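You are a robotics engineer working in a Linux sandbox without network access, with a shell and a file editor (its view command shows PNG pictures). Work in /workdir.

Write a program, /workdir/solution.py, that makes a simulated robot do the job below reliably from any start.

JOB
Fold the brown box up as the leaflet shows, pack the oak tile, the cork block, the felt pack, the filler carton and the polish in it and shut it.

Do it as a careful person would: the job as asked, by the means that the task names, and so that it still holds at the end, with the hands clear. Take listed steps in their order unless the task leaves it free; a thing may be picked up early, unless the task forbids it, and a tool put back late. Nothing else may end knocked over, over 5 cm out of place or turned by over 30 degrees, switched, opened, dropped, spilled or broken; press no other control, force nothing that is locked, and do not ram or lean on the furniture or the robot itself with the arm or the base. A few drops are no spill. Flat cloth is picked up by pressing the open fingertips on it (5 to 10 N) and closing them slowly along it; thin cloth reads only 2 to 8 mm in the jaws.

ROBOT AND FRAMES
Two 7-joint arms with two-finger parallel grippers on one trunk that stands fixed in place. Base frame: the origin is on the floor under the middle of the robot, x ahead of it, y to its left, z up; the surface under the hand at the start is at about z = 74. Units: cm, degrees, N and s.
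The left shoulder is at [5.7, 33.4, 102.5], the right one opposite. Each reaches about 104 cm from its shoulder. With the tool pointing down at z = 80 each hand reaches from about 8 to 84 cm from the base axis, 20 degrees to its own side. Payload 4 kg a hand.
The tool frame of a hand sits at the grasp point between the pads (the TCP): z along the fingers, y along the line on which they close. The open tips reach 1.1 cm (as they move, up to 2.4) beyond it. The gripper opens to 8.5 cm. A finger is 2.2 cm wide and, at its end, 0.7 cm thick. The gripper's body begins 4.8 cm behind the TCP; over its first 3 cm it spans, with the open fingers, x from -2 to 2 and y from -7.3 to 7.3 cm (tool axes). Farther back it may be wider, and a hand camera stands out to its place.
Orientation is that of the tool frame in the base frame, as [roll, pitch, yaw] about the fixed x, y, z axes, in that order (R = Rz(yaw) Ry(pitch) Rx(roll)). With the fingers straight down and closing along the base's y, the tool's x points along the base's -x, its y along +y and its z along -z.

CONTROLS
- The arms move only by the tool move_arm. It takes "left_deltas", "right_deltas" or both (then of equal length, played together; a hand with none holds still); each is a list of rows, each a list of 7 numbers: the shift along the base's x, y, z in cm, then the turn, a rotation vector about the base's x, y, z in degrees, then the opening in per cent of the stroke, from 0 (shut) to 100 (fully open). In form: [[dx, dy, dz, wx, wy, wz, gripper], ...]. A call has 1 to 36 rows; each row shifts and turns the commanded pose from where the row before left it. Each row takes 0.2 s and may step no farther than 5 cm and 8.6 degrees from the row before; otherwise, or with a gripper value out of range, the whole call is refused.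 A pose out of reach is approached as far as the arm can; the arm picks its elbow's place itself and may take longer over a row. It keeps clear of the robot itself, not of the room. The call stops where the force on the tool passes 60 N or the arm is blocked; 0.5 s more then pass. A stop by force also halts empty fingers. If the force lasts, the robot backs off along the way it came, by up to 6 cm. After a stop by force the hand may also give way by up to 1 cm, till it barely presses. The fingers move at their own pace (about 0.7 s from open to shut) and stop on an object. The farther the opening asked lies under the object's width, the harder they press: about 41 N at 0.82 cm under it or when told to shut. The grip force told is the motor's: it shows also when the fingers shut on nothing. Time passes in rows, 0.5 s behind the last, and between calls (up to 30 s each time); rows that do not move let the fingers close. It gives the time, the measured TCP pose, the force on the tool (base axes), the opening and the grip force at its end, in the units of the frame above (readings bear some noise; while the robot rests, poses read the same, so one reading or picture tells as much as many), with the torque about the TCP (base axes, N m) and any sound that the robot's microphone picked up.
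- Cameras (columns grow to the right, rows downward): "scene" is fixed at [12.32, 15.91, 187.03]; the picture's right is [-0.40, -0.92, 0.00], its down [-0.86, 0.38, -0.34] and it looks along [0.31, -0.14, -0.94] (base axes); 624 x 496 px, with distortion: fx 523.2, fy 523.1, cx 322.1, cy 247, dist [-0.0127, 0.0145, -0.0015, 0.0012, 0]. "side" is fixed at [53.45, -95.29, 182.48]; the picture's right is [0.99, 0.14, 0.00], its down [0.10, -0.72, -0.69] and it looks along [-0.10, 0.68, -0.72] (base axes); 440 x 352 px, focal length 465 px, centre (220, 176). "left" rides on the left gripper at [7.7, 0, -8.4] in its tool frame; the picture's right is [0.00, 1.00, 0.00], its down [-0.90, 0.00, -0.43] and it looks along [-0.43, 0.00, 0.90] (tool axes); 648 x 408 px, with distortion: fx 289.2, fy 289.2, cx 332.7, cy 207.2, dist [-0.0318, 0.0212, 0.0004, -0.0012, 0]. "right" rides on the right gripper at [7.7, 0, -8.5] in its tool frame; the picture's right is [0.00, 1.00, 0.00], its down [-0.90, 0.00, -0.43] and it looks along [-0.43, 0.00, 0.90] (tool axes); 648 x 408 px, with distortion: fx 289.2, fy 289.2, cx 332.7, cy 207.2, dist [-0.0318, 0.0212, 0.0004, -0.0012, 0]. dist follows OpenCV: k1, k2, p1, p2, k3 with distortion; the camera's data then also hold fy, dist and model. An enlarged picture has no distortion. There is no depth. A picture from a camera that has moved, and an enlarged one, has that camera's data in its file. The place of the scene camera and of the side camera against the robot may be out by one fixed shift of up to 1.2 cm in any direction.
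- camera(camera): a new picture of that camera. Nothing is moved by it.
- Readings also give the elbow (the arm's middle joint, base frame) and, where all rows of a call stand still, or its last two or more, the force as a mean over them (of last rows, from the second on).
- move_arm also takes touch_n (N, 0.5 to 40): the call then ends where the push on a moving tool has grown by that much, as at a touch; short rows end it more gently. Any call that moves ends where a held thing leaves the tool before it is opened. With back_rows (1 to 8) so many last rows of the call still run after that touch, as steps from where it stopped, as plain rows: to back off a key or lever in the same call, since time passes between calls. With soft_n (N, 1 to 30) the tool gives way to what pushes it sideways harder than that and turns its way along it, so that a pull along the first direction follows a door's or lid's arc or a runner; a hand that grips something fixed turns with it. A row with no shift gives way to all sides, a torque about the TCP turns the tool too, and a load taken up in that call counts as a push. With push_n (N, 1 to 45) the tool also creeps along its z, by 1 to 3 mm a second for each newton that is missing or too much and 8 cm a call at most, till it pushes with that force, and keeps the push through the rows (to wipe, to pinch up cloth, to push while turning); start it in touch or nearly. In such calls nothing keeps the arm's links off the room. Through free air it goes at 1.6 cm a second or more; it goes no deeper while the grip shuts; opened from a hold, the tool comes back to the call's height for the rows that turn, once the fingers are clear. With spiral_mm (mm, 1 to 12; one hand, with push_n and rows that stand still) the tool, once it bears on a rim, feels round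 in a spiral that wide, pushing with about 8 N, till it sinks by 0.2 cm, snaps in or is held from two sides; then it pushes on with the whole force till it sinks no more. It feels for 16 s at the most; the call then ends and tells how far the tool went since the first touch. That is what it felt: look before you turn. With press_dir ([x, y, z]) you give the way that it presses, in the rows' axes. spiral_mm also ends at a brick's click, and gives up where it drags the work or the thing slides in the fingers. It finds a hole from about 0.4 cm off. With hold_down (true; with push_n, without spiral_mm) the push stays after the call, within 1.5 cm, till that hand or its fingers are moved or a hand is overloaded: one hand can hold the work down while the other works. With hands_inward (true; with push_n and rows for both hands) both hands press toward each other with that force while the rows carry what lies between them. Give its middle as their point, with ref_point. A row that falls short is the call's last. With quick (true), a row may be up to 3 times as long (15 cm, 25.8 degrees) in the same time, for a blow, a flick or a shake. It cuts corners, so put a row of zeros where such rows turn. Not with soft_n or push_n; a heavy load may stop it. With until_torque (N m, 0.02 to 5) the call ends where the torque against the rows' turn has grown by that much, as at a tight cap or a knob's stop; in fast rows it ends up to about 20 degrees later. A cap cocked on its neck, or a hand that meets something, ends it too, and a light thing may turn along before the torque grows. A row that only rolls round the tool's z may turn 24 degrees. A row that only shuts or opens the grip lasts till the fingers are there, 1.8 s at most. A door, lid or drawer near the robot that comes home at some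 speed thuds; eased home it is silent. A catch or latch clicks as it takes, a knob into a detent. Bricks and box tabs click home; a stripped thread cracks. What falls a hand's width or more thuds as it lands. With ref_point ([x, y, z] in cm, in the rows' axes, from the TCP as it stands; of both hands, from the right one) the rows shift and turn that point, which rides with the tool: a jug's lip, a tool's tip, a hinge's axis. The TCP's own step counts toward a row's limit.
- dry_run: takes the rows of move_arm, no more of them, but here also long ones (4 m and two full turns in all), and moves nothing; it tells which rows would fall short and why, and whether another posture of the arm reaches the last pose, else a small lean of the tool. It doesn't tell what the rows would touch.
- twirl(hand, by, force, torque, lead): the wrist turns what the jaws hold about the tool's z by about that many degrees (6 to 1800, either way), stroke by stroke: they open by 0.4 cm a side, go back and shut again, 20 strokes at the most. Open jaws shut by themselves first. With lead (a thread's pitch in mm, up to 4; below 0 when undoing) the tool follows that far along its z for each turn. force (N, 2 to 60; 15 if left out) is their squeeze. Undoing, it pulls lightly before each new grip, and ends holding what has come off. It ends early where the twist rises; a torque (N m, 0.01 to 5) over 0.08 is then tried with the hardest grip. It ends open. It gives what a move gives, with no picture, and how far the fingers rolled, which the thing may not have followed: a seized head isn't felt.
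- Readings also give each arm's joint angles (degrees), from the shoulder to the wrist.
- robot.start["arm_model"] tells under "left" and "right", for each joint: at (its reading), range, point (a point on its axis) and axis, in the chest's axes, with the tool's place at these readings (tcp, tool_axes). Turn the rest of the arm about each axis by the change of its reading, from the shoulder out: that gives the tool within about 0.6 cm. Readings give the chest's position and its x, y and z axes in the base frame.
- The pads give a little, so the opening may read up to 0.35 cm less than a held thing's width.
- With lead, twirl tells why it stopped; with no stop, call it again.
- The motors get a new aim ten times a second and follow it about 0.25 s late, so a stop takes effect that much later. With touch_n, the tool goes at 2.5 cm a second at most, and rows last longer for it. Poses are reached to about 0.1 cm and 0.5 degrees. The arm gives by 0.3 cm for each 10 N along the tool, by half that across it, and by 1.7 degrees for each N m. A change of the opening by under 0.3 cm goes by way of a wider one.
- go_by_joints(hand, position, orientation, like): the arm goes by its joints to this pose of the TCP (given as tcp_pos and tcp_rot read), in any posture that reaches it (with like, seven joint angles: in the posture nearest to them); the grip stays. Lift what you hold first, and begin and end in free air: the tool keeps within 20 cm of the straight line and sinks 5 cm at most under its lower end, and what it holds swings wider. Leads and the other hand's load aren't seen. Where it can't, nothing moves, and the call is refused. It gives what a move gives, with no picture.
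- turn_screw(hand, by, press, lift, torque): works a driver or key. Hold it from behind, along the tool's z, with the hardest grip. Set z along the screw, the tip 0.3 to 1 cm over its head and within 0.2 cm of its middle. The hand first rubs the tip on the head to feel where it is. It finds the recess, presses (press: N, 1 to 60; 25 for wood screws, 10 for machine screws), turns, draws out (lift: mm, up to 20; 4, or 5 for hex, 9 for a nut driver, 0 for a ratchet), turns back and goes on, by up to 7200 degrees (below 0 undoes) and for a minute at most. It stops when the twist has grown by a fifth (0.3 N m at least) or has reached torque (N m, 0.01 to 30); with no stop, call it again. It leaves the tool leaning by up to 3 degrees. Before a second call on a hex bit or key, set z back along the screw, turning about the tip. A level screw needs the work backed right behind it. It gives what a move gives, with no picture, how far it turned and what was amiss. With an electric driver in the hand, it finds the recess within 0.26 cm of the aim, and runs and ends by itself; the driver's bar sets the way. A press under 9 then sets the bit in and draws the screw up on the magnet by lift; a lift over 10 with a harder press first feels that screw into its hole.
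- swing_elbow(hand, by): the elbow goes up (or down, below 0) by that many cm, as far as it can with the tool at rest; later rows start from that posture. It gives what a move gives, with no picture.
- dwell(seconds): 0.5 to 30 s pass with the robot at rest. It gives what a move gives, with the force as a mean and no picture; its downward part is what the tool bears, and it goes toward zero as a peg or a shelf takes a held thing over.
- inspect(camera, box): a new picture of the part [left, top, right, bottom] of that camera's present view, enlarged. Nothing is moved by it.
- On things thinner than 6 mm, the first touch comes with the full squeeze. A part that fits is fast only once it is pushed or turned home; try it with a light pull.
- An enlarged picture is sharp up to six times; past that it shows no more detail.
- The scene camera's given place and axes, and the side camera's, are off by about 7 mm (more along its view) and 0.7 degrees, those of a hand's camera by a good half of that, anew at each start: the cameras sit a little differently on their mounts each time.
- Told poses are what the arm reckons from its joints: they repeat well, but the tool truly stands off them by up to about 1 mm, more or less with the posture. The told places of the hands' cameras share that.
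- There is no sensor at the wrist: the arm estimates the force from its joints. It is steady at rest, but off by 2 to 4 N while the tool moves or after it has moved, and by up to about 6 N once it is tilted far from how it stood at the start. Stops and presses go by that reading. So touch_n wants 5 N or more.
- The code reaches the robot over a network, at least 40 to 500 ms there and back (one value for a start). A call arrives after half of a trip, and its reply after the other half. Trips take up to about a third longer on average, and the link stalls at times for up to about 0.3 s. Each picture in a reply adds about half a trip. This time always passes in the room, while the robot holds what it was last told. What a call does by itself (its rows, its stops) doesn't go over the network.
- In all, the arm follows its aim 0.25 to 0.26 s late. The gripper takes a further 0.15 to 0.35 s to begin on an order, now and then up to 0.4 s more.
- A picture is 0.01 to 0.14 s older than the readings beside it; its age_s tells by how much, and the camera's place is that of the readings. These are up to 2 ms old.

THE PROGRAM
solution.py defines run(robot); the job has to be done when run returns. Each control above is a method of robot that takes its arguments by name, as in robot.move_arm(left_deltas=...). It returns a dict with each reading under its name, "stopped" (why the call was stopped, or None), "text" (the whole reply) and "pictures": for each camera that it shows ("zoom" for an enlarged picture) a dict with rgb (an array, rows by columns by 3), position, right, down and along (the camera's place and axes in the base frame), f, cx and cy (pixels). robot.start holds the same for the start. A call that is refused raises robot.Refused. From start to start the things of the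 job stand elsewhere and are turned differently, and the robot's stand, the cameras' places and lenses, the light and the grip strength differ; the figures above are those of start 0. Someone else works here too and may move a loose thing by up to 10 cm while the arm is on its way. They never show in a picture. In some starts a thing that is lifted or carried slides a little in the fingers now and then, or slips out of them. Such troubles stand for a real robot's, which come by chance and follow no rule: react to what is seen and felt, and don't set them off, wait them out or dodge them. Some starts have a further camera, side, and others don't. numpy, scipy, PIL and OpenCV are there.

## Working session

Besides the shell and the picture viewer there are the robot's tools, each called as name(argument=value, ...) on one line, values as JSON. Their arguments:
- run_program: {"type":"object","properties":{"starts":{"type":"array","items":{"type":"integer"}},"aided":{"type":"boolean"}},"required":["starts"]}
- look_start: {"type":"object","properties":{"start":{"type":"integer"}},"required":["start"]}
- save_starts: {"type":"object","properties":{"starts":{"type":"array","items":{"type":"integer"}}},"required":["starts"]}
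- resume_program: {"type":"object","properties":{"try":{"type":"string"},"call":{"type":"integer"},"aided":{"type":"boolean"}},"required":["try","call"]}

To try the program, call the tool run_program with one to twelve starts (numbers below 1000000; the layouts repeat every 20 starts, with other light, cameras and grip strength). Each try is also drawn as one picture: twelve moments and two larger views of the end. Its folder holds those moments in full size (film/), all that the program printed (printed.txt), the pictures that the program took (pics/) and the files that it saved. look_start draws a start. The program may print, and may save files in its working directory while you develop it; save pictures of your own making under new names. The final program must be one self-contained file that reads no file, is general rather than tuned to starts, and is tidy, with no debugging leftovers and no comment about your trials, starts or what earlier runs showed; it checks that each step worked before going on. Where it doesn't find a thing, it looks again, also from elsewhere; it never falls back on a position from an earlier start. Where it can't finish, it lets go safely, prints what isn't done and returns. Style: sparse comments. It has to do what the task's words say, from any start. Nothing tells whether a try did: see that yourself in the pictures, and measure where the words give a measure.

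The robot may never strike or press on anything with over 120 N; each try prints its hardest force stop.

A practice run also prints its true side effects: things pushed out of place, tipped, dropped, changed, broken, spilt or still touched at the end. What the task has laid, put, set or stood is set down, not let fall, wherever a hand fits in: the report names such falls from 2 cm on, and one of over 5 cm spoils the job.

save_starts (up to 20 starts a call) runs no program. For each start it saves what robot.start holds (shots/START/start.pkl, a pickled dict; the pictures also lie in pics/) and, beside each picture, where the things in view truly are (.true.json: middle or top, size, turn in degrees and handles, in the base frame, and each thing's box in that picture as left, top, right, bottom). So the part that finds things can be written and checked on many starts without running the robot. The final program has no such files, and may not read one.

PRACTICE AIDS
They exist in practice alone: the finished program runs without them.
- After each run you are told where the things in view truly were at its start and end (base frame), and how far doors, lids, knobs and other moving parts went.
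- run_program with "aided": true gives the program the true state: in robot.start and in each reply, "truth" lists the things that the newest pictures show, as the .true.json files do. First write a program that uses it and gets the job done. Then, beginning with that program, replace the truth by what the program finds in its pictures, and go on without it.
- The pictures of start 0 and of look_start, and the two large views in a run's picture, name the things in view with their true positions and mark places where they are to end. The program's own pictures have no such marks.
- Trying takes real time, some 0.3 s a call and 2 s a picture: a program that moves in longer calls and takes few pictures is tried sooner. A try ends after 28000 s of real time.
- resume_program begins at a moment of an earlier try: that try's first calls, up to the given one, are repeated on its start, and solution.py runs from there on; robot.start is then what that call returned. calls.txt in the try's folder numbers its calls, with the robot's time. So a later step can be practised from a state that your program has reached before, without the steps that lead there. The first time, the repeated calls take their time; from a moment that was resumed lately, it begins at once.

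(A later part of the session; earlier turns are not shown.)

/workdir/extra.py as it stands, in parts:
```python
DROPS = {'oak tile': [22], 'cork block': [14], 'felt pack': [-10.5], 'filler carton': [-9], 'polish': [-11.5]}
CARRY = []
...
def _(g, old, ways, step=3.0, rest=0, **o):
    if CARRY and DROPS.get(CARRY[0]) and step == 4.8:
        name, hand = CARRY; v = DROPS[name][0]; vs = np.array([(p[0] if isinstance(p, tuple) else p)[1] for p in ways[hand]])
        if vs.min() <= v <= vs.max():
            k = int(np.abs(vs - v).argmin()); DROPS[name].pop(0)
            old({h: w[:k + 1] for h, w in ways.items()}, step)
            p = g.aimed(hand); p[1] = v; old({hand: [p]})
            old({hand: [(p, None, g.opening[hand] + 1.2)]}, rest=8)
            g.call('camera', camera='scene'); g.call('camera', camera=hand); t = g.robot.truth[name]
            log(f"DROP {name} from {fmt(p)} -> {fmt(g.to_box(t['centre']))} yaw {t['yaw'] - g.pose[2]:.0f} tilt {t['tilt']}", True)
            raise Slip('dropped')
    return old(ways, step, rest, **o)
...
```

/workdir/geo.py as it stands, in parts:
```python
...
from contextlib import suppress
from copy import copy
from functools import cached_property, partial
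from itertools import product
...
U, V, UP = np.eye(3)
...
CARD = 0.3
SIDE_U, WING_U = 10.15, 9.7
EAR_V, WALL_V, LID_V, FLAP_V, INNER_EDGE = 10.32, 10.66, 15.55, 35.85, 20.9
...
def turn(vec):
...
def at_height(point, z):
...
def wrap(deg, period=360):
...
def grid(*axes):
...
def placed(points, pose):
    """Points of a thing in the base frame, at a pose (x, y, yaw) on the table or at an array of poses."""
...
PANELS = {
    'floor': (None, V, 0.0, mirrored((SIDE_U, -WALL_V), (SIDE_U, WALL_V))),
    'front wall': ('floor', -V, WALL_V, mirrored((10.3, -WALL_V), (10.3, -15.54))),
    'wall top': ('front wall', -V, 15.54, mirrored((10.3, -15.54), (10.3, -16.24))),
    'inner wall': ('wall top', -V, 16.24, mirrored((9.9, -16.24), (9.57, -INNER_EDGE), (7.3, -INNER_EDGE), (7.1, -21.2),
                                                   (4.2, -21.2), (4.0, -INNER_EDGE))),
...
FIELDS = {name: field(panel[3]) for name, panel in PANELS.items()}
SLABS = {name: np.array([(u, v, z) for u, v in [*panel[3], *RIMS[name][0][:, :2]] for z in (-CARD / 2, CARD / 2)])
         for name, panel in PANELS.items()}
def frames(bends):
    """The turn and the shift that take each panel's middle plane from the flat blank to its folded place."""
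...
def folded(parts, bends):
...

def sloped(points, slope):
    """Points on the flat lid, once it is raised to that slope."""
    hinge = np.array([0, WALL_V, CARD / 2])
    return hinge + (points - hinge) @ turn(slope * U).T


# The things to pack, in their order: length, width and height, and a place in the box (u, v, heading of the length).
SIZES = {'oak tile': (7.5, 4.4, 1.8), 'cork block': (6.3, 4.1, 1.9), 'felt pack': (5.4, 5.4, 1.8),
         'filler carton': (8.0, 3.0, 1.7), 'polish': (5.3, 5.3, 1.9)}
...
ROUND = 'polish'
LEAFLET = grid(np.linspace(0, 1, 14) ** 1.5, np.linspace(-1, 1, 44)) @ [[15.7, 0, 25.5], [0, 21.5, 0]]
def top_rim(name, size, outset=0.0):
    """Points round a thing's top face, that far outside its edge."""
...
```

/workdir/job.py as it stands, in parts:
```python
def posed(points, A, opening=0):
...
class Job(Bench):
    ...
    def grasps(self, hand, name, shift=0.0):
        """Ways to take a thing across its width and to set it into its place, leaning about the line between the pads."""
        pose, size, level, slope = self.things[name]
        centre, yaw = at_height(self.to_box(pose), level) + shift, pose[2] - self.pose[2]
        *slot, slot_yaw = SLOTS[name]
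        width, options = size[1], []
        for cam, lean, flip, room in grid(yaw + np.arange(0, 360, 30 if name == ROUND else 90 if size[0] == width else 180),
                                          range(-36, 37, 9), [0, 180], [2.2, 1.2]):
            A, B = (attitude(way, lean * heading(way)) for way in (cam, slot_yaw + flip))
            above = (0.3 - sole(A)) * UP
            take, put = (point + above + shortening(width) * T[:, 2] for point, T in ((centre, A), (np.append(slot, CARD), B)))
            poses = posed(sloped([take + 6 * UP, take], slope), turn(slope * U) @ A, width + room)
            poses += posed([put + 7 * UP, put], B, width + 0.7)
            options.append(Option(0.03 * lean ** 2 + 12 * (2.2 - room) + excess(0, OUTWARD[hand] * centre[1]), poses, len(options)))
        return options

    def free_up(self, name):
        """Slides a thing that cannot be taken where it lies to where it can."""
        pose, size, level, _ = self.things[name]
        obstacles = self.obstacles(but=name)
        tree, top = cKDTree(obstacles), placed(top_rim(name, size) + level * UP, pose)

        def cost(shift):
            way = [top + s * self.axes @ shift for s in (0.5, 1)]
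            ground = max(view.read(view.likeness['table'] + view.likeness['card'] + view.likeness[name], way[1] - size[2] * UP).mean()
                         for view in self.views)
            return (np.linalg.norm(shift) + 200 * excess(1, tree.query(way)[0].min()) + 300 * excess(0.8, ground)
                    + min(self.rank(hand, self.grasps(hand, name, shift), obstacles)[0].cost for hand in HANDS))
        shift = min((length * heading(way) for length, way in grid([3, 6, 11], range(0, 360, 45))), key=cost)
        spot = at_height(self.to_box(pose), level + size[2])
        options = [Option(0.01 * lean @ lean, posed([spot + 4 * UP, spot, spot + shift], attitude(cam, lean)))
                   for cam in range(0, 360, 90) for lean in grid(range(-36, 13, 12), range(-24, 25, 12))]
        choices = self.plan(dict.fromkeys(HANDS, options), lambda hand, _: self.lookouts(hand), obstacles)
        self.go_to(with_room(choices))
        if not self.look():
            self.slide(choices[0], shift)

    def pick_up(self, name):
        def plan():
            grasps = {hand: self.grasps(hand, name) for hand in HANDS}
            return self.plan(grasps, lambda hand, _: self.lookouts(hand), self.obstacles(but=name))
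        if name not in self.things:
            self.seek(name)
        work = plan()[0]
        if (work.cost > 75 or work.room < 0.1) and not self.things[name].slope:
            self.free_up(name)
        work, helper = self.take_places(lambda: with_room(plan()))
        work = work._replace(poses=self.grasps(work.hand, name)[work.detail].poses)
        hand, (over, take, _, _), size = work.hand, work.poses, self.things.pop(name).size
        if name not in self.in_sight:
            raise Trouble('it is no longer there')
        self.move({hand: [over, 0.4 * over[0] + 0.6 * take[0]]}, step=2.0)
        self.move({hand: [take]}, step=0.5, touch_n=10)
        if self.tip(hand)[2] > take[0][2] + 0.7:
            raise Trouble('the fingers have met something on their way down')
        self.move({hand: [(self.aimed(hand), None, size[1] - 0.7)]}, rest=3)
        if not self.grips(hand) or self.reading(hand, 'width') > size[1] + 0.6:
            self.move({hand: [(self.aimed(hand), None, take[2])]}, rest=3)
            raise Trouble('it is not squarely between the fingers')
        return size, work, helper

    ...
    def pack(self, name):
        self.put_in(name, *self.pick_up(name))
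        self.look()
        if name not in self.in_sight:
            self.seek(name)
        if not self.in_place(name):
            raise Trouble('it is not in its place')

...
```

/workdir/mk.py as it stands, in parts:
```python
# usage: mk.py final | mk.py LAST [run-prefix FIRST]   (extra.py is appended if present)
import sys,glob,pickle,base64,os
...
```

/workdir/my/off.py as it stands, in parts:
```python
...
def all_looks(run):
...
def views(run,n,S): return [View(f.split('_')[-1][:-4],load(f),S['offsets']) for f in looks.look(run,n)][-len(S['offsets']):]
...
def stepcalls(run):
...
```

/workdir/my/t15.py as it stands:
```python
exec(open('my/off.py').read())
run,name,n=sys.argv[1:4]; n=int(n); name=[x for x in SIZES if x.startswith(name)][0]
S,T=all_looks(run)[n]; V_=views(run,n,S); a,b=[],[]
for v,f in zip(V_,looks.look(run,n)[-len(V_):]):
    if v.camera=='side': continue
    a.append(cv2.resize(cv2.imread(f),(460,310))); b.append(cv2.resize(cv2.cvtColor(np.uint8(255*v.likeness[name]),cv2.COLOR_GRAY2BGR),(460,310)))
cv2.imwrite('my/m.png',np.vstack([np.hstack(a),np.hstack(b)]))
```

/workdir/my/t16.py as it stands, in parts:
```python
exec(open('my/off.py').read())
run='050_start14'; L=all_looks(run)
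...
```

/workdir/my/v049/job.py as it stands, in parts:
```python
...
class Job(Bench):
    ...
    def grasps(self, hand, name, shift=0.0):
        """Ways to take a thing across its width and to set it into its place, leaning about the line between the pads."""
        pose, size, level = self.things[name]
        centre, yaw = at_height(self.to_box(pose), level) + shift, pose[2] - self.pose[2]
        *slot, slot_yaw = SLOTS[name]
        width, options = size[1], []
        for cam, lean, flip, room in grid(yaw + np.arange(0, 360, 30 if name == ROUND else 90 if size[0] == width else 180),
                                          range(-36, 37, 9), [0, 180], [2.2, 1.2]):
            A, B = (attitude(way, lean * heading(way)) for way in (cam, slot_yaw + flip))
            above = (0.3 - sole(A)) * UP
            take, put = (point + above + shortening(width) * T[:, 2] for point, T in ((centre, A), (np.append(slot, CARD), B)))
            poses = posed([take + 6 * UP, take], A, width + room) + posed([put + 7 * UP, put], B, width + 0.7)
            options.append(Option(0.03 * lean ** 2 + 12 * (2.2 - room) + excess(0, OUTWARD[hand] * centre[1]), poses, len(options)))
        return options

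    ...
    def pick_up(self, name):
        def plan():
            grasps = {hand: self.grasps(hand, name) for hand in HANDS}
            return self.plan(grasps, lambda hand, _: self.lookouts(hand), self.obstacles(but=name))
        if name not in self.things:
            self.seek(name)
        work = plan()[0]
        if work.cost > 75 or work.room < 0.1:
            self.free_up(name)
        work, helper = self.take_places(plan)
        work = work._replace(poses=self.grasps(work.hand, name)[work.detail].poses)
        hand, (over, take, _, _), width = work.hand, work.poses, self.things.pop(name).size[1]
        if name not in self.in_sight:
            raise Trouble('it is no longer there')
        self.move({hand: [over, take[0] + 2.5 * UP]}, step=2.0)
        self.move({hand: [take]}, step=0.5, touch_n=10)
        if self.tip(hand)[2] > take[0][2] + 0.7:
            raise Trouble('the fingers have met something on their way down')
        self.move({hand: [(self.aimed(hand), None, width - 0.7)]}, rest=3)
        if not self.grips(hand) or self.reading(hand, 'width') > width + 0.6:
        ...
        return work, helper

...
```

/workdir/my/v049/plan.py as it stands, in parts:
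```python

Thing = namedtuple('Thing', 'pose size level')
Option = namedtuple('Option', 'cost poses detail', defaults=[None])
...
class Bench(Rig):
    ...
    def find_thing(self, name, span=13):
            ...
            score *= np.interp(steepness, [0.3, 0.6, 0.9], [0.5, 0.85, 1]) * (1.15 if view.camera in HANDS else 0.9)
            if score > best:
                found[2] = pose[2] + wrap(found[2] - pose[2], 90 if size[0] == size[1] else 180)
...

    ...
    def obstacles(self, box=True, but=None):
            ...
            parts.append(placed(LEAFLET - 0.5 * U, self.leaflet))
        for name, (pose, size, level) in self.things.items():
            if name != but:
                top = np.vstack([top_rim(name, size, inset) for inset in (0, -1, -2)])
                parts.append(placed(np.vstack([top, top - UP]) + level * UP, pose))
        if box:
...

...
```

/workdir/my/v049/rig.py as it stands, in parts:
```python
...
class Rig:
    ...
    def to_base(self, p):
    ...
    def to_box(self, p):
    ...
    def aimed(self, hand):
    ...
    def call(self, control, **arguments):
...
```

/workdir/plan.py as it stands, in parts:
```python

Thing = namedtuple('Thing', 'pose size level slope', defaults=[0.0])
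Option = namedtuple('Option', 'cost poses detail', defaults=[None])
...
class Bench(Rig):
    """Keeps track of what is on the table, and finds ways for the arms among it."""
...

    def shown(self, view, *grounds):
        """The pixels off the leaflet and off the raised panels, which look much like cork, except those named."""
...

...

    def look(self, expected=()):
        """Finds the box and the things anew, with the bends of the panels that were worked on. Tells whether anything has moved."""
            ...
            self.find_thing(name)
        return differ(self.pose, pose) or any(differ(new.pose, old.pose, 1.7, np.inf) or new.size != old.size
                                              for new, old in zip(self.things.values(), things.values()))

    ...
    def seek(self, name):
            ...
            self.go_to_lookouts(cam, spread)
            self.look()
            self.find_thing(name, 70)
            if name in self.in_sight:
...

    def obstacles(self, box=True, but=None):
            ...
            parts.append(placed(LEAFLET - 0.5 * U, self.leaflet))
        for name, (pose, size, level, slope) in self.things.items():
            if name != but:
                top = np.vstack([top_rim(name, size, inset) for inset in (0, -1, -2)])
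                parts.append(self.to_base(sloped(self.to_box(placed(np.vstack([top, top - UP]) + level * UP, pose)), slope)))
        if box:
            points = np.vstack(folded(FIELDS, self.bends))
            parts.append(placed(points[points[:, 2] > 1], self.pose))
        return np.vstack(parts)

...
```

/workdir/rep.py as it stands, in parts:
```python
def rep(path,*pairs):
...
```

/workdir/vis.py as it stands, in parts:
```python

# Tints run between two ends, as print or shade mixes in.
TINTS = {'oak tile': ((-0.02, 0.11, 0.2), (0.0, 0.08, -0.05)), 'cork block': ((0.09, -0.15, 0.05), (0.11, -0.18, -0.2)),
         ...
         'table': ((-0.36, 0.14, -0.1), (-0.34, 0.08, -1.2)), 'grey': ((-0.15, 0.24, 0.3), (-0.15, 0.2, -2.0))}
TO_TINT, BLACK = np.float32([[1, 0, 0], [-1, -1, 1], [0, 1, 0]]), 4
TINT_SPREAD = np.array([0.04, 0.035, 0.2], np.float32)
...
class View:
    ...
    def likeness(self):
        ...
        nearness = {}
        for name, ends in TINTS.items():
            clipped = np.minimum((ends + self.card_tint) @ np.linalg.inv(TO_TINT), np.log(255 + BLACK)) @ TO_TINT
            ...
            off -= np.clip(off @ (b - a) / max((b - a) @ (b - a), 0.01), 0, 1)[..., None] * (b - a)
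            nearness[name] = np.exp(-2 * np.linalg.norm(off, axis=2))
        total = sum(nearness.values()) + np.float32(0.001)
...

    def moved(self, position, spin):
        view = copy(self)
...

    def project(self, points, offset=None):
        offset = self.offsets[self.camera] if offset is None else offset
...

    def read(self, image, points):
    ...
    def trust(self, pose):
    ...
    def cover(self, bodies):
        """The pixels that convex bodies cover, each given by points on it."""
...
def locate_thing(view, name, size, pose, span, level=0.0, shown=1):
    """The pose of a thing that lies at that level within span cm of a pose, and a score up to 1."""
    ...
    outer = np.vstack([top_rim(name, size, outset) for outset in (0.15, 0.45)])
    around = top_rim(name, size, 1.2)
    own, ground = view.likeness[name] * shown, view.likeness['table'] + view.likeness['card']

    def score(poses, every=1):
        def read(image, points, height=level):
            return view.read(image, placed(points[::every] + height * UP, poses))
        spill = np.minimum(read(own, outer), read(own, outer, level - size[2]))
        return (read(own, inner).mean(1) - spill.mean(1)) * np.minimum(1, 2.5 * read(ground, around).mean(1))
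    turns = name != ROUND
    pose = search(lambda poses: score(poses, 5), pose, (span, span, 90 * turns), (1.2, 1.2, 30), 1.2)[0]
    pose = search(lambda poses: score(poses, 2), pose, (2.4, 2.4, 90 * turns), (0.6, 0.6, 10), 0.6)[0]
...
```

```bash
cd /workdir && cat > my/e56.py <<'E'
from rep import rep
s=open('vis.py').read(); a=s.index('# Tints run'); b=s.index('TO_TINT, BLACK')
s=s[:a]+'''# Tints run between two ends, as print or shade mixes in. The cork block's underside is dark red.
TINTS = [('oak tile', (-0.02, 0.11, 0.2), (0.0, 0.08, -0.05)),
         ('cork block', (0.09, -0.15, 0.05), (0.11, -0.18, -0.2)),
         ('cork block', (0.37, 0.07, -0.6), (0.38, 0.05, -0.9)),
         ('felt pack', (-0.58, -0.04, -0.25), (-0.28, 0.11, 0.22)),
         ('filler carton', (0.65, 0.09, -0.65), (0.2, 0.15, 0.0)),
         ('polish', (-0.11, 0.14, 0.45), (-0.07, 0.03, 0.1)),
         ('card', (0.0, 0.0, 0.1), (0.03, -0.05, -1.2)),
         ('table', (-0.36, 0.14, -0.1), (-0.34, 0.08, -1.2)),
         ('grey', (-0.15, 0.24, 0.3), (-0.15, 0.2, -2.0))]
'''+s[b:]
open('vis.py','w').write(s)
rep('vis.py','for name, ends in TINTS.items():','for name, *ends in TINTS:','nearness[name] = np.exp(','nearness[name] = nearness.get(name, 0) + np.exp(')
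s=open('extra.py').read(); a=s.index('    if CARRY and'); b=s.index("            old({hand: [(p, None")
s=s[:a]+'''    if CARRY and DROPS.get(CARRY[0]) and step == 2.0:
        name, hand = CARRY; p = np.array(DROPS[name].pop(0), float)
        if True:
            old({hand: [at_height(g.aimed(hand), p[2]), p]})
'''+s[b:]
s="DROPS = {'oak tile': [(1, 24, 15)], 'cork block': [(9.5, 22, 16.7)], 'felt pack': [(-4, -9.3, 9)], 'filler carton': [(0, -2, 8)], 'polish': [(5, -11.3, 9)]}"+s[s.index('\n'):]
open('extra.py','w').write(s)
E
PYTHONPATH=. python3 my/e56.py; python3 my/t14.py 050_start14 cork 313; mv extra.py my/extra_drop.py; sh fall.sh 200 5; cp my/extra_drop.py extra.py; python3 mk.py 18 046_start14 13
```

```text
313 true [13.7 16.2  2.1] 149 90
   1.14 left h4.1 sl0 [13.7 16.1  2. ] -32
   0.78 left h1.9 sl0 [15.1 16.2  1. ] -32
   0.70 side h4.1 sl0 [14.1 17.   2. ] -51
   0.56 side h1.9 sl0 [14.9 15.1  1. ] -34
     20 DONE
4 5 LEAF 0.4
5 0 BIGJOINT 86
5 4 l c25 [-16.1,-12.4,6]A(180;4,-8) sw32 + r c19 [6,-3,9]A(-0;8,-16) sw52 gap1.7
5 19 BIGJOINT 71
8 19 LIMIT {'r7'}
resume runs/046_start14 226
```

resume_program(try="046_start14", call=226, aided=true)

```text
start 14: the program ran to its end; ended at 895 s after 248 calls; force stops 0; side effects: kit sander was dropped, not set down; cork block was let fall 13 cm into its place; picture: runs/051_start14/film.png
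truly, at the start (base frame, cm): brown box middle [48.5, -9.9, 74.1], turned 16.0 degrees; oak tile middle [58.6, 31.9, 74.9], turned -96.0 degrees; brown box inside top [48.5, -9.7, 74.3], turned 16.0 degrees; cork block middle [68.1, 46.8, 74.9], turned -129.0 degrees; felt pack middle [37.5, -38.5, 74.9], turned 123.0 degrees; filler carton middle [51.2, -45.3, 74.8], turned 49.0 degrees; polish middle [31.9, -28.2, 74.9], turned -105.0 degrees; brown box inner wall middle [53.8, -27.8, 74.1], turned to 0.0 degrees (shut 90.0, open 0.0); brown box wall top middle [53.0, -25.2, 74.1], turned to -0.0 degrees (shut 90.0, open 0.0); brown box front wall middle [52.2, -22.5, 74.1], turned to -0.0 degrees (shut 90.0, open 0.0); brown box left front ear middle [40.2, -26.2, 74.1], turned to -0.0 degrees (shut 90.0, open 0.0); brown box right front ear middle [64.3, -19.1, 74.1], turned to -0.0 degrees (shut 90.0, open 0.0); brown box back wall middle [44.8, 2.7, 74.1], turned to -0.0 degrees (shut 90.0, open 0.0); brown box lid middle [41.3, 14.8, 74.1], turned to 0.0 degrees (shut 90.0, open 0.0); brown box right lid wing middle [52.4, 18.4, 74.1], turned to 0.0 degrees (shut 90.0, open 0.0); brown box right back ear middle [56.9, 6.2, 74.1], turned to 0.0 degrees (shut 90.0, open 0.0)
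truly, at the end (base frame, cm): brown box middle [48.3, -10.6, 74.1], turned 16.0 degrees; oak tile middle [42.9, -7.8, 75.2], turned -74.0 degrees; brown box inside top [48.2, -10.4, 74.3], turned 16.0 degrees; cork block middle [45.3, 11.5, 77.2], turned 108.0 degrees; felt pack middle [37.5, -38.5, 74.9], turned 123.0 degrees; filler carton middle [51.2, -45.3, 74.8], turned 49.0 degrees; polish middle [31.9, -28.2, 74.9], turned -105.0 degrees; brown box right side middle [58.0, -7.8, 76.6], turned to 90.3 degrees (shut 90.0, open 0.0); leaflet middle [80.1, -8.6, 87.3], turned -100.0 degrees; brown box right back ear middle [52.5, 1.3, 76.6], turned to 91.7 degrees (shut 90.0, open 0.0); brown box left lid wing middle [32.0, 11.3, 78.5], turned to 93.6 degrees (shut 90.0, open 0.0); brown box wall top middle [51.1, -20.5, 79.0], turned to 92.9 degrees (shut 90.0, open 0.0); brown box inner wall middle [51.0, -20.2, 76.6], turned to 86.2 degrees (shut 90.0, open 0.0); brown box front wall middle [51.2, -20.9, 76.6], turned to 89.4 degrees (shut 90.0, open 0.0); brown box lid middle [41.2, 13.9, 76.6], turned to -2.9 degrees (shut 90.0, open 0.0); brown box left back ear middle [38.4, -2.9, 76.6], turned to 93.4 degrees (shut 90.0, open 0.0)
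truly, parts that move: brown box inner wall turns from 90 (shut) to 0 (open) degrees: 0 at the start, 0 to 86.2 on the way, 86.2 at the end; brown box wall top turns from 90 (shut) to 0 (open) degrees: -0 at the start, -0 to 92.9 on the way, 92.9 at the end; brown box front wall turns from 90 (shut) to 0 (open) degrees: -0 at the start, -0 to 89.4 on the way, 89.4 at the end; brown box left front ear turns from 90 (shut) to 0 (open) degrees: -0 at the start, -0 to -0 on the way, -0 at the end; brown box right front ear turns from 90 (shut) to 0 (open) degrees: -0 at the start, -0 to 89.6 on the way, 89.6 at the end; brown box back wall turns from 90 (shut) to 0 (open) degrees: -0 at the start, -0 to 30.8 on the way, 11.3 at the end; brown box lid turns from 90 (shut) to 0 (open) degrees: 0 at the start, -2.9 to 0 on the way, -2.9 at the end; brown box right lid wing turns from 90 (shut) to 0 (open) degrees: 0 at the start, 0 to 95.8 on the way, 95.8 at the end
DROP oak tile from [1,24,15] -> [1.2,23,1.2] yaw 88 tilt 0
Could not pack the oak tile: dropped
Could not pack the oak tile: it is no longer there
Could not pack the oak tile: it is no longer there
DROP cork block from [9.5,22,16.7] -> [3.3,22,3.2] yaw 92 tilt 172
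Could not pack the cork block: dropped
Could not pack the cork block: there is no room for the hand
Could not pack the cork block: there is no room for the hand
Could not pack the cork block: there is no room for the hand
Could not pack the cork block: there is no room for the hand
FAILED pack the cork block
```

```bash
cd /workdir && sed -n '/DROP oak/,$p' runs/051_start14/log.txt | grep -v " elbow \| rise " | grep -v "^ #.* _ l:[^ ]* F[^ ]* \(w[^ ]* \)\?$\|^ #.* _ r:" | sed 's/ + r .*//; s/ r:\[.*F\[[^ ]*\]//' | cut -c1-120 | head -75
```

```text
DROP oak tile from [1,24,15] -> [1.2,23,1.2] yaw 88 tilt 0
TROUBLE #246 dropped
 look #252 err[0.6,0.3,3.3] bw=18/23 lid=-7/-1 Nw=97/94
 plan l c3 [0,22,18]A(-90;-0,-0) sw32
 #253 t512 _ l:[0.1,22,18] F[-1,0,-1] box[-0.6,-0.1,-3.3,22] 
 MOVED #258 err[0.1,-0.4,0] bw=8/23 lid=-9/-1 flap=36/33 Nw=97/94
 plan l c29 [34.7,54.4,6.7]A(-26;-16,8) sw32
 plan l c29 [34.7,54.4,6.7]A(-26;-16,8) sw32
 #259 t527 _ l:[34.6,54.4,6.7] F[1,0,-2] w4.00/0 box[0,0.4,-0,22] 
 MOVED #263 err[0,-0.2,0.1] bw=7/23 lid=-9/-1 flap=40/33 Nw=97/94 oak[31.4,44.7,-20.3]
 plan l c5 [43.7,56.8,6.5]A(-22;-8,3) sw32
 #265 t535 _ l:[43.7,56.8,6.4] F[1,-0,-1] w4.00/0 
 MOVED #269 err[0.3,-0.1,1.1] bw=5/23 lid=-8/-1 flap=43/33 Nw=97/94 oak[28.3,46.4,-9.6]
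 plan l c3 [41.9,58.4,6.5]A(-13;-9,2) sw32
 #270 t541 _ l:[44.3,55.9,9] F[0,0,-2] w4.00/0 box[-0.3,0.2,-1.1,22] 
 #271 t543 _ l:[41.9,58.4,6.5] F[-0,-2,-2] w4.00/0 
 MOVED #275 err[0.5,0,1.9] bw=5/23 lid=-7/-1 flap=44/33 Nw=97/94 oak[37,47.7,-18.6]
 plan l c14 [51.4,56.3,6.4]A(-23;-17,7) sw32
 #276 t550 _ l:[42.4,57.7,9] F[1,-0,-2] w4.00/0 box[-0.5,0.2,-1.9,22] 
 #277 t552 _ l:[51.3,56.3,6.4] F[0,-1,-1] w6.61/0 
 look #281 err[0.6,0.1,2.8] bw=8/23 flap=43/33 Nw=97/94 oak[37,47.7,-18.6] no-oak
TROUBLE #281 it is no longer there
 #282 t559 _ l:[51.1,55.7,9.2] F[2,-1,-0] w6.61/0 box[-0.6,0.1,-2.8,22] 
 look #287 err[0.6,0.1,3] bw=9/23 flap=42/33 Nw=97/94
 plan l c0 [0,22,18]A(-90;-0,-0) sw32
 #288 t570 _ l:[-0,21.9,18] F[0,-1,-1] box[-0.6,0.1,-3,22] 
 MOVED #292 err[0.1,-0.3,0] bw=4/23 lid=-5/-1 flap=41/33
 plan l c35 [34,54,6.5]A(-18;-9,3) sw32
 plan l c1 [34,54,8.4]A(0;-0,-0) sw32
 #293 t585 _ l:[33.9,53.9,8.3] F[0,-0,-1] box[0,0.3,-0,22] 
 MOVED #297 err[0.4,-0.1,0.8] bw=2/23 flap=41/33 oak[21.6,46.3,-6.3]
 plan l c0 [35.2,60.5,6.3]A(-9;-0,-0) sw32
 #298 t590 _ l:[34.2,53.3,9] F[0,0,-2] box[-0.4,0.2,-0.8,22] 
 #299 t593 _ l:[35.1,60.5,6.2] F[-0,-1,-0] w4.00/0 
 MOVED #303 err[0.5,-0,1.4] bw=1/23 flap=43/33 oak[31,49.9,83.7]
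 plan l c56 [45.8,60.8,6.8]A(-100;-5,-27) sw32
 #304 t599 _ l:[35.5,59.9,8.8] F[-1,-1,-1] w4.00/0 box[-0.4,0.2,-1.4,22] 
 #305 t603 _ l:[45.7,60.6,6.7] F[1,1,-2] w4.00/0 
 MOVED #309 err[0.1,-0.2,0] bw=-0/23 flap=42/33 oak[33.3,43.9,-24.3]
 plan l c9 [45.3,55.5,6.5]A(-26;-8,4) sw32
 #310 t609 _ l:[44.5,61.6,8.9] F[1,1,-1] w4.00/0 box[-0,0.3,-0,22] 
 #311 t612 _ l:[45.2,55.4,6.4] F[-1,-1,-0] w4.00/0 
 look #315 err[0.3,-0.1,0.8] bw=-0/23 flap=44/33 oak[33.3,43.9,-24.3] no-oak
TROUBLE #315 it is no longer there
 #316 t618 _ l:[45.1,54.8,9.2] F[0,-2,-1] w4.00/0 box[-0.2,0.2,-0.8,22] 
 look #321 err[0.2,-0.1,0.6] bw=-1/23 flap=44/33
 plan l c0 [0,22,18]A(-90;-0,-0) sw32
 #322 t629 _ l:[-0.2,21.9,18] F[-0,-0,-1] box[-0.2,0.2,-0.6,22] 
 look #326 err[0.1,-0.2,0.1] bw=0/23 flap=42/33 Nbe=96/93
 plan l c3 [1.3,22.5,6.1]A(178;-0,-0) sw32
 plan l c3 [1.3,22.5,6.1]A(178;-0,-0) sw32
 #327 t642 _ l:[1.2,22.4,6.1] F[-2,-0,-1] w6.68/0 box[-0,0.2,-0.1,22] 
 look #332 err[0.3,-0.1,0.7] bw=1/23 flap=44/33 Nbe=97/93
 #333 t649 _ l:[1.3,22.5,2.5] F[-1,-1,-0] w6.68/0 box[-0.2,0.2,-0.7,22] 
 picked ([1.4,22.5,0.1] A(177;-0,-0) 6.6) true [1.2,22.4,1.2] tilt 0
 #336 t655 _ l:[1.4,22.5,9.1] F[-0,-0,-0] w4.39/25 box[-0.2,-0.6,-0.7,0] 
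 #337 t661 _ l:[-4.4,4,7.4] F[0,-0,-2] w4.39/25 
 look #342 err[-0.1,0.1,0] bw=17/24 lid=4/-1 flap=42/33 Fw=92/96
 slid [0.1,0,0] true [0.1,-0.1,0.3] tilt 0
 #343 t669 _ l:[-4.5,4.1,3.4] F[-1,-0,0] w4.39/25 box[0.1,-0.1,-0,0] 
 look #351 err[-0.1,0,0.2] bw=20/24 lid=4/-1 flap=40/33
== 14 pack the cork block #351 t676
 plan l c1 [35,49.7,6.1]A(35;-0,-0) sw32
 plan l c1 [35,49.7,6.1]A(35;-0,-0) sw32
 #352 t686 _ l:[35,49.7,6.1] F[0,0,-0] w6.28/0 box[0.1,-0.1,-0.2,0] 
 look #356 err[-0.1,-0,-0.2] bw=20/24 flap=38/33
 #357 t692 _ l:[34.9,49.8,2.5] F[-1,-1,-0] w6.28/0 box[0.1,-0,0.2,0] 
 picked ([34.9,49.9,0.1] A(35;-0,-0) 6.3) true [34.8,49.7,1] tilt 0
 #361 t704 _ l:[-0.1,-3.4,7.4] F[0,-1,-1] w4.19/26 
 look #366 err[-0.1,0.1,0.1]
 slid [0,0.1,-0] true [0,0.1,0.1] tilt 1
 #367 t713 _ l:[9.4,22,16.7] F[-1,-1,-1] w4.19/25 box[0.1,-0.1,-0.1,0] 
 #368 t716 _ l:[9.4,22,16.7] F[1,0,0] w4.61/0 bw=11 
DROP cork block from [9.5,22,16.7] -> [3.3,22,3.2] yaw 92 tilt 172
TROUBLE #370 dropped
```

```bash
cd /workdir && cat > my/e57.py <<'E'
from rep import rep
def cut(path,a,b,new=''):
    s=open(path).read(); i=s.index(a); j=s.index(b,i); open(path,'w').write(s[:i]+new+s[j:])
rep('geo.py','from copy import copy\n','')
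cut('geo.py','def sloped','# The things to pack')
cut('vis.py','    def moved','    def project')
cut('plan.py','    def shown','    def look(','''    def shown(self, view):
        """The pixels off the leaflet and off the upright panels, parts of which look like cork."""
        panels = [placed(SLABS[name] @ R.T + t, self.pose) for name, (R, t) in frames(self.bends).items() if abs(R[2, 2]) < 0.7]
        return 1 - view.cover([placed(LEAFLET[LEAFLET[:, 2] > 2], self.leaflet)] + panels)

    def find_thing(self, name, span=13):
        """Finds a thing anew. One that has gone astray may stand on its side, or lie on the lid or on another thing."""
        pose, size, _ = self.things.get(name, (self.pose, SIZES[name], 0))
        lies, best = [(size, 0.0)], 0.55
        if name in self.astray:
            length, width, height = size = SIZES[name]
            lies = [(size, 0.0), (size, 2.1)] + [((length, height, width), 0.0)] * (name != ROUND)
        self.in_sight.discard(name)
        for view, (size, level) in product(self.views, lies):
            shown = self.shown(view)
            found, score = locate_thing(view, name, size, pose, span, level, shown)
            u, v, _ = self.to_box(found)
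            on_card = abs(u) < SIDE_U and -WALL_V < v < FLAP_V
            if on_card and not level:
                level = CARD
                found, score = locate_thing(view, name, size, found, 0, level, shown)
            score = score * view.trust(found) * (on_card or not level) - 0.02 * level
            if score > best:
                found[2] = pose[2] + wrap(found[2] - pose[2], 90 if size[0] == size[1] else 180)
                best, self.things[name] = score, Thing(found, size, level)
                self.in_sight.add(name)

''')
rep('plan.py',"'pose size level slope', defaults=[0.0])","'pose size level')",'(pose, size, level, slope) in','(pose, size, level) in',
"parts.append(self.to_base(sloped(self.to_box(placed(np.vstack([top, top - UP]) + level * UP, pose)), slope)))","parts.append(placed(np.vstack([top, top - UP]) + level * UP, pose))",
'''            points = np.vstack(folded(FIELDS, self.bends))
''','''            ground = ('back wall', 'lid') if but in self.astray else ()
            points = np.vstack([part for name, part in zip(PANELS, folded(FIELDS, self.bends)) if name not in ground])
''','''            self.look()
            self.find_thing(name, 70)''','''            self.look({'back wall': 30})
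            self.find_thing(name, 70)''','or new.size != old.size','or new[1:] != old[1:]')
rep('job.py','pose, size, level, slope =','pose, size, level =','''            poses = posed(sloped([take + 6 * UP, take], slope), turn(slope * U) @ A, width + room)
            poses += posed([put + 7 * UP, put], B, width + 0.7)
''','''            poses = posed([take + 6 * UP, take], A, width + room) + posed([put + 7 * UP, put], B, width + 0.7)
''','pose, size, level, _ =','pose, size, level =','if (work.cost > 75 or work.room < 0.1) and not self.things[name].slope:','if work.cost > 75 or work.room < 0.1:',
'[over, 0.4 * over[0] + 0.6 * take[0]]','[over, take[0] + 2.5 * UP]','''*self.pick_up(name))
        self.look()''','''*self.pick_up(name))
        self.look({'back wall': 30})''')
rep('vis.py','''    around = top_rim(name, size, 1.2)
''','''    around, ends = top_rim(name, size, 1.2), grid([-0.6, 0.6], [0], [1]) * size
''','''spill.mean(1)) * np''','''spill.mean(1) - 0.5 * read(own, ends).min(1)) * np''','''        def read(image, points, height=level):
            return view.read(image, placed(points[::every] + height * UP, poses))''','''        def read(image, points, height=level):
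            return view.read(image, placed(points[::min(every, len(points) - 1)] + height * UP, poses))''')
E
PYTHONPATH=. python3 my/e57.py; cat > my/t14.py <<'E'
# t14.py run name call... : where an astray thing is found
exec(open('my/off.py').read()); exec(open('rig.py').read()+open('plan.py').read().replace("            if score > best:","            OUT.append((score,view.camera,found,size,level))\n            if score > best:"))
run,name=sys.argv[1:3]; L=all_looks(run); name=[n for n in SIZES if n.startswith(name)][0]
for n in map(int,sys.argv[3:]):
    S,T=L[n]; g=Bench.__new__(Bench); g.__dict__.update(S); g.things={}; g.astray={name}; g.views=views(run,n,S); t=T[name]; OUT=[]
    g.take_views=lambda:0; g.look({'back wall':30}); g.find_thing(name,70)
    print(n,'true',g.to_box(t['centre']).round(1),round(t['yaw']-g.pose[2]),t['tilt'],'bw',round(g.bends['back wall']),round(g.bends['lid']))
    for s,cam,p,size,level in sorted(OUT,key=lambda x:-x[0])[:4]:
        print(f'   {s:.2f} {cam} h{size[2]}',at_height(g.to_box(p),level+size[2]/2).round(1),round(wrap(p[2]-g.pose[2],180)))
E
python3 my/t14.py 051_start14 oak 258 332; grep "look\|MOVED" runs/051_start14/log.txt | awk '{print $2}' | tail -14 | tr '\n' ' '; python3 my/t14.py 051_start14 cork $(grep "look\|MOVED" runs/051_start14/log.txt | awk '{print substr($2,2)}' | awk '$1>376' | head -3)
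```

```text
258 true [ 1.2 22.6  1.2] 88 0 bw 3 -5
   0.80 left h4.4 [33.4 56.2  2.2] 24
   0.78 side h4.4 [ 0.9 25.2  2.5] 20
   0.73 left h1.8 [ 0.9 22.2  3. ] -3
   0.73 scene h1.8 [ 1.3 22.7  1.2] -1
332 true [ 1.3 22.4  1.2] 87 0 bw 0 -1
   1.12 left h1.8 [ 1.2 22.6  1.2] -3
   0.78 side h4.4 [ 1.  25.1  2.5] 20
   0.67 side h1.8 [ 1.3 22.5  1.2] -3
   0.65 left h1.8 [ 0.7 22.9  3. ] -3
#387 #394 #400 #406 #414 #420 #425 #433 #439 #445 #453 #459 #464 #472 381 true [ 3.3 22.   3.2] 92 172 bw 11 -3
   0.96 left h1.9 [ 3.3 22.3  3. ] 89
   0.88 left h4.1 [ 4.4 22.2  2.3] -89
   0.79 left h1.9 [ 3.7 22.   1.2] -88
   0.64 side h1.9 [ 3.6 20.3  1.2] -84
387 true [ 3.4 22.   3.2] 92 172 bw 11 -2
   0.74 scene h1.9 [ 3.8 21.8  1.2] -90
   0.73 scene h1.9 [ 3.3 21.9  3. ] 90
   0.64 scene h4.1 [ 2.4 22.   2.3] -81
   0.30 side h4.1 [ -7.3 -30.7   2. ] 25
394 true [ 3.3 22.1  3.2] 92 172 bw 9 0
   0.93 left h1.9 [ 3.3 22.1  3. ] -87
   0.86 left h4.1 [ 4.6 22.3  2.3] -89
   0.76 scene h1.9 [ 3.8 21.7  1.2] 89
   0.75 scene h1.9 [ 3.3 21.9  3. ] 90
```

```bash
cd /workdir && python3 my/t15.py 051_start14 oak 258
```

```text
(no output)
```

View /workdir/my/m.png

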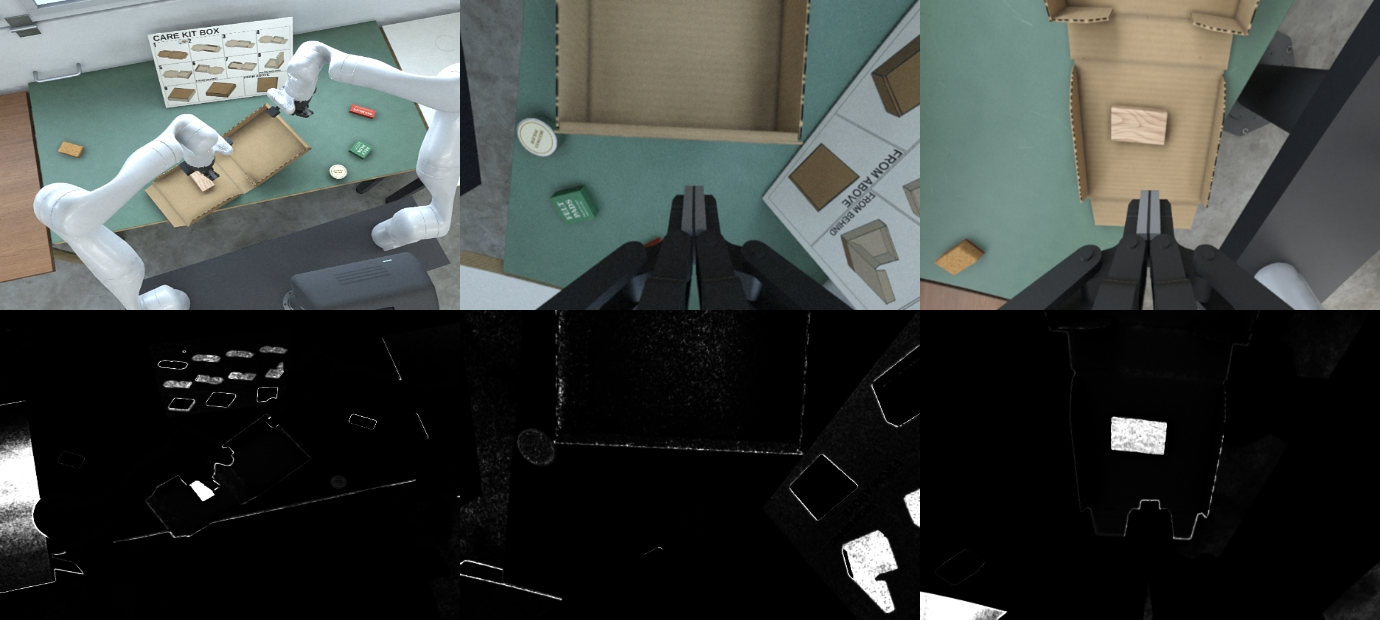

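```bash
cd /workdir && cat > my/e58.py <<'E'
from rep import rep
s=open('vis.py').read(); a=s.index('    def score(poses, every=1)'); b=s.index('    turns = name')
s=s[:a]+'''    def score(poses, every=1):
        def read(image, points, down=0.0):
            return view.read(image, placed(points + (level - down) * UP, poses))
        spill = np.minimum(*[read(own, outer[::every], down) for down in (0, size[2])]).mean(1) + 0.5 * read(own, ends).min(1)
        free = np.maximum(*[read(ground, around[::every], down) for down in (0, size[2])]).mean(1)
        return (read(own, inner[::every]).mean(1) - spill) * np.minimum(1, 1.6 * free)
'''+s[b:]
open('vis.py','w').write(s)
rep('plan.py','- 0.02 * level\n','- 0.03 * (level + size[2] - SIZES[name][2])\n')
E
PYTHONPATH=. python3 my/e58.py; python3 my/t14.py 051_start14 oak 258; cat > my/t17.py <<'E'
# t17.py srcdir glob every: regression of find_thing on saved looks
exec(open('my/off.py').read()); src=sys.argv[1]
exec(''.join(open(f'{src}/{f}.py').read() for f in('geo','vis','rig','plan')))
res={}; bad=[]
for d in sorted(glob.glob(sys.argv[2])):
    run=d[5:]; L=all_looks(run); ns=sorted(L); k13=stepcalls(run).get(13,1e9)
    for i in range(1,len(ns)-1):
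        n=ns[i]
        if i%(int(sys.argv[3]) if n>k13 else 9): continue
        S,T=L[n]; S2=L[ns[i+1]][0]; g=Bench.__new__(Bench); g.__dict__.update(S); g.pose,g.bends=S2['pose'],S2['bends']; g.astray=set(); g.views=views(run,n,S); g.things={k:Thing(*t) for k,t in g.things.items()}
        for name in list(g.things):
            g.find_thing(name); t=T[name]; inside=np.abs(g.to_box(t['centre'])[:2]).max()<10
            e=np.linalg.norm(g.things[name].pose[:2]-t['centre'][:2]) if name in g.in_sight else np.nan
            res.setdefault((name,bool(inside)),[]).append(e)
            if e>1.2: bad.append(f'{run[9:]}#{n}{name[:3]}{"I"*int(inside)}{e:.1f}')
for k,e in sorted(res.items()):
    e=np.array(e); print(k,len(e),'unseen',np.isnan(e).sum(),'med',np.nanmedian(e).round(2),'p95',np.nanpercentile(e,95).round(2))
print(*bad)
E
python3 my/t17.py my/v049 'runs/046_*' 2 > my/a.txt 2>&1 & python3 my/t17.py . 'runs/046_*' 2 > my/b.txt 2>&1; wait; cat my/a.txt my/b.txt
```

```text
258 true [ 1.2 22.6  1.2] 88 0 bw 3 -5
   0.73 side h1.8 [ 1.2 22.7  1.2] -2
   0.72 scene h1.8 [ 1.3 22.7  1.2] 0
   0.72 left h4.4 [36.1 55.7  2.2] 37
   0.70 side h4.4 [ 0.9 25.2  2.5] 20
('cork block', False) 35 unseen 7 med 0.23 p95 0.84
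('cork block', True) 44 unseen 2 med 0.27 p95 0.57
('felt pack', False) 47 unseen 2 med 0.14 p95 0.35
('felt pack', True) 31 unseen 0 med 0.13 p95 0.28
('filler carton', False) 60 unseen 1 med 0.24 p95 0.54
('filler carton', True) 18 unseen 0 med 0.19 p95 0.38
('oak tile', False) 21 unseen 2 med 0.28 p95 0.61
('oak tile', True) 55 unseen 0 med 0.14 p95 0.24
('polish', False) 73 unseen 0 med 0.16 p95 0.28
('polish', True) 4 unseen 0 med 0.12 p95 0.15
11#165cor1.3 16#376corI9.3
('cork block', False) 35 unseen 7 med 0.24 p95 0.84
('cork block', True) 44 unseen 2 med 0.26 p95 0.57
('felt pack', False) 47 unseen 2 med 0.14 p95 0.47
('felt pack', True) 31 unseen 0 med 0.13 p95 0.33
('filler carton', False) 60 unseen 1 med 0.24 p95 0.44
('filler carton', True) 18 unseen 0 med 0.15 p95 0.48
('oak tile', False) 21 unseen 2 med 0.28 p95 0.61
('oak tile', True) 55 unseen 0 med 0.14 p95 0.24
('polish', False) 73 unseen 1 med 0.16 p95 0.28
('polish', True) 4 unseen 0 med 0.12 p95 0.15
11#165cor1.3
```

```bash
cd /workdir && cat > my/e59.py <<'E'
from rep import rep
rep('vis.py',"    around, ends = top_rim(name, size, 1.2), grid([-0.6, 0.6], [0], [1]) * size\n","    around = top_rim(name, size, 1.2)\n",
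" + 0.5 * read(own, ends).min(1)\n","\n        hollow = read(view.table, inner[-len(around)::every], size[2]).mean(1)\n",".mean(1) - spill) *",".mean(1) - spill - hollow) *")
E
PYTHONPATH=. python3 my/e59.py; python3 my/t14.py 051_start14 oak 258 263 275; python3 my/t14.py 050_start14 cork 313; python3 mk.py 19 046_start14 13
```

```text
258 true [ 1.2 22.6  1.2] 88 0 bw 3 -5
   0.73 side h1.8 [ 1.2 22.7  1.2] -2
   0.72 scene h1.8 [ 1.3 22.7  1.2] 0
   0.72 left h1.8 [ 0.9 22.2  3. ] -3
   0.71 side h4.4 [ 0.9 25.2  2.5] 20
263 true [ 1.2 22.5  1.2] 88 0 bw 5 -7
   0.85 scene h1.8 [ 1.2 22.5  1.2] -3
   0.77 scene h1.8 [ 0.7 22.7  3. ] -2
   0.60 scene h4.4 [ 0.6 23.8  2.5] 1
   0.53 left h4.4 [45.9 57.4  2.2] -1
275 true [ 1.4 22.3  1.2] 86 0 bw 5 -7
   0.85 scene h1.8 [ 1.5 22.4  1.2] -5
   0.78 scene h1.8 [ 1.  22.5  3. ] -4
   0.60 scene h4.4 [ 0.9 23.8  2.5] -3
   0.55 left h1.8 [51.3 56.1  0.9] -27
313 true [13.7 16.2  2.1] 149 90 bw 25 0
   1.07 left h4.1 [13.7 16.1  2. ] -32
   0.78 left h1.9 [15.1 16.1  1. ] -31
   0.62 side h4.1 [14.  16.9  2. ] -44
   0.56 side h1.9 [14.9 15.   1. ] -34
resume runs/046_start14 226
```

resume_program(try="046_start14", call=226, aided=true)

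```text
start 14: the program ran to its end; ended at 794 s after 173 calls; force stops 0; side effects: kit sander was dropped, not set down; cork block was let fall 9 cm into its place; picture: runs/052_start14/film.png
truly, at the start (base frame, cm): brown box middle [48.5, -9.9, 74.1], turned 16.0 degrees; oak tile middle [58.6, 31.9, 74.9], turned -96.0 degrees; brown box inside top [48.5, -9.7, 74.3], turned 16.0 degrees; cork block middle [68.1, 46.8, 74.9], turned -129.0 degrees; felt pack middle [37.5, -38.5, 74.9], turned 123.0 degrees; filler carton middle [51.2, -45.3, 74.8], turned 49.0 degrees; polish middle [31.9, -28.2, 74.9], turned -105.0 degrees; brown box inner wall middle [53.8, -27.8, 74.1], turned to 0.0 degrees (shut 90.0, open 0.0); brown box wall top middle [53.0, -25.2, 74.1], turned to -0.0 degrees (shut 90.0, open 0.0); brown box front wall middle [52.2, -22.5, 74.1], turned to -0.0 degrees (shut 90.0, open 0.0); brown box left front ear middle [40.2, -26.2, 74.1], turned to -0.0 degrees (shut 90.0, open 0.0); brown box right front ear middle [64.3, -19.1, 74.1], turned to -0.0 degrees (shut 90.0, open 0.0); brown box back wall middle [44.8, 2.7, 74.1], turned to -0.0 degrees (shut 90.0, open 0.0); brown box lid middle [41.3, 14.8, 74.1], turned to 0.0 degrees (shut 90.0, open 0.0); brown box right lid wing middle [52.4, 18.4, 74.1], turned to 0.0 degrees (shut 90.0, open 0.0); brown box right back ear middle [56.9, 6.2, 74.1], turned to 0.0 degrees (shut 90.0, open 0.0)
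truly, at the end (base frame, cm): brown box middle [46.7, -70.6, 74.1], turned 15.0 degrees; oak tile middle [39.3, -66.9, 75.2], turned -76.0 degrees; brown box inside top [46.7, -70.4, 74.3], turned 15.0 degrees; cork block middle [48.0, -47.5, 77.5], turned 106.0 degrees; felt pack middle [29.9, -44.4, 74.9], turned 96.0 degrees; filler carton middle [51.1, -45.6, 74.8], turned 49.0 degrees; polish middle [28.8, -30.1, 74.9], turned -131.0 degrees; brown box right lid wing middle [49.3, -43.6, 79.1], turned to 89.9 degrees (shut 90.0, open 0.0); brown box lid middle [39.9, -46.1, 77.1], turned to 2.1 degrees (shut 90.0, open 0.0); brown box right back ear middle [51.1, -58.7, 76.6], turned to 91.3 degrees (shut 90.0, open 0.0); brown box back wall middle [43.2, -58.0, 74.6], turned to 10.1 degrees (shut 90.0, open 0.0); brown box lid flap middle [36.9, -35.1, 80.7], turned to 32.7 degrees (shut 90.0, open 0.0); brown box left lid wing middle [30.7, -48.7, 79.1], turned to 93.4 degrees (shut 90.0, open 0.0); brown box left back ear middle [36.9, -62.7, 76.6], turned to 93.2 degrees (shut 90.0, open 0.0); brown box right side middle [56.5, -67.9, 76.6], turned to 90.3 degrees (shut 90.0, open 0.0); brown box left side middle [37.0, -73.3, 76.6], turned to 90.4 degrees (shut 90.0, open 0.0)
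truly, parts that move: brown box inner wall turns from 90 (shut) to 0 (open) degrees: 0 at the start, 0 to 86.3 on the way, 86.3 at the end; brown box wall top turns from 90 (shut) to 0 (open) degrees: -0 at the start, -0 to 92.9 on the way, 92.9 at the end; brown box front wall turns from 90 (shut) to 0 (open) degrees: -0 at the start, -0 to 89.4 on the way, 89.4 at the end; brown box left front ear turns from 90 (shut) to 0 (open) degrees: -0 at the start, -0 to -0 on the way, -0 at the end; brown box right front ear turns from 90 (shut) to 0 (open) degrees: -0 at the start, -0 to 89.6 on the way, 89.6 at the end; brown box back wall turns from 90 (shut) to 0 (open) degrees: -0 at the start, -0 to 30.8 on the way, 10.1 at the end; brown box lid turns from 90 (shut) to 0 (open) degrees: 0 at the start, -4.6 to 11.2 on the way, 2.1 at the end; brown box right lid wing turns from 90 (shut) to 0 (open) degrees: 0 at the start, 0 to 96 on the way, 89.9 at the end
DROP oak tile from [1,24,15] -> [1.2,24.1,1.2] yaw 87 tilt 0
Could not pack the oak tile: dropped
DROP cork block from [9.5,22,16.7] -> [9.3,22.5,7.9] yaw 92 tilt 13
Could not pack the cork block: dropped
SHORT #334 left  row 4 (row 4: joint 4 at its end (1 is at the shoulder); short by 2.2 cm and 0.0 degrees) [52.2, 80.3, -29.4, 1.8, 32.8, 106.3, 21.6]
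Could not pack the cork block: a place is out of reach
SHORT #338 left  row 3 (row 3: joint 4 at its end (1 is at the shoulder); short by 1.8 cm and 0.0 degrees) [52.1, 80.4, -27.4, 2.4, 30.5, 105.2, 21.1]
The left hand did not get clear: a place is out of reach
Could not pack the cork block: the box is not to be seen
Could not pack the cork block: the box is not to be seen
Could not pack the cork block: the box is not to be seen
FAILED pack the cork block
```

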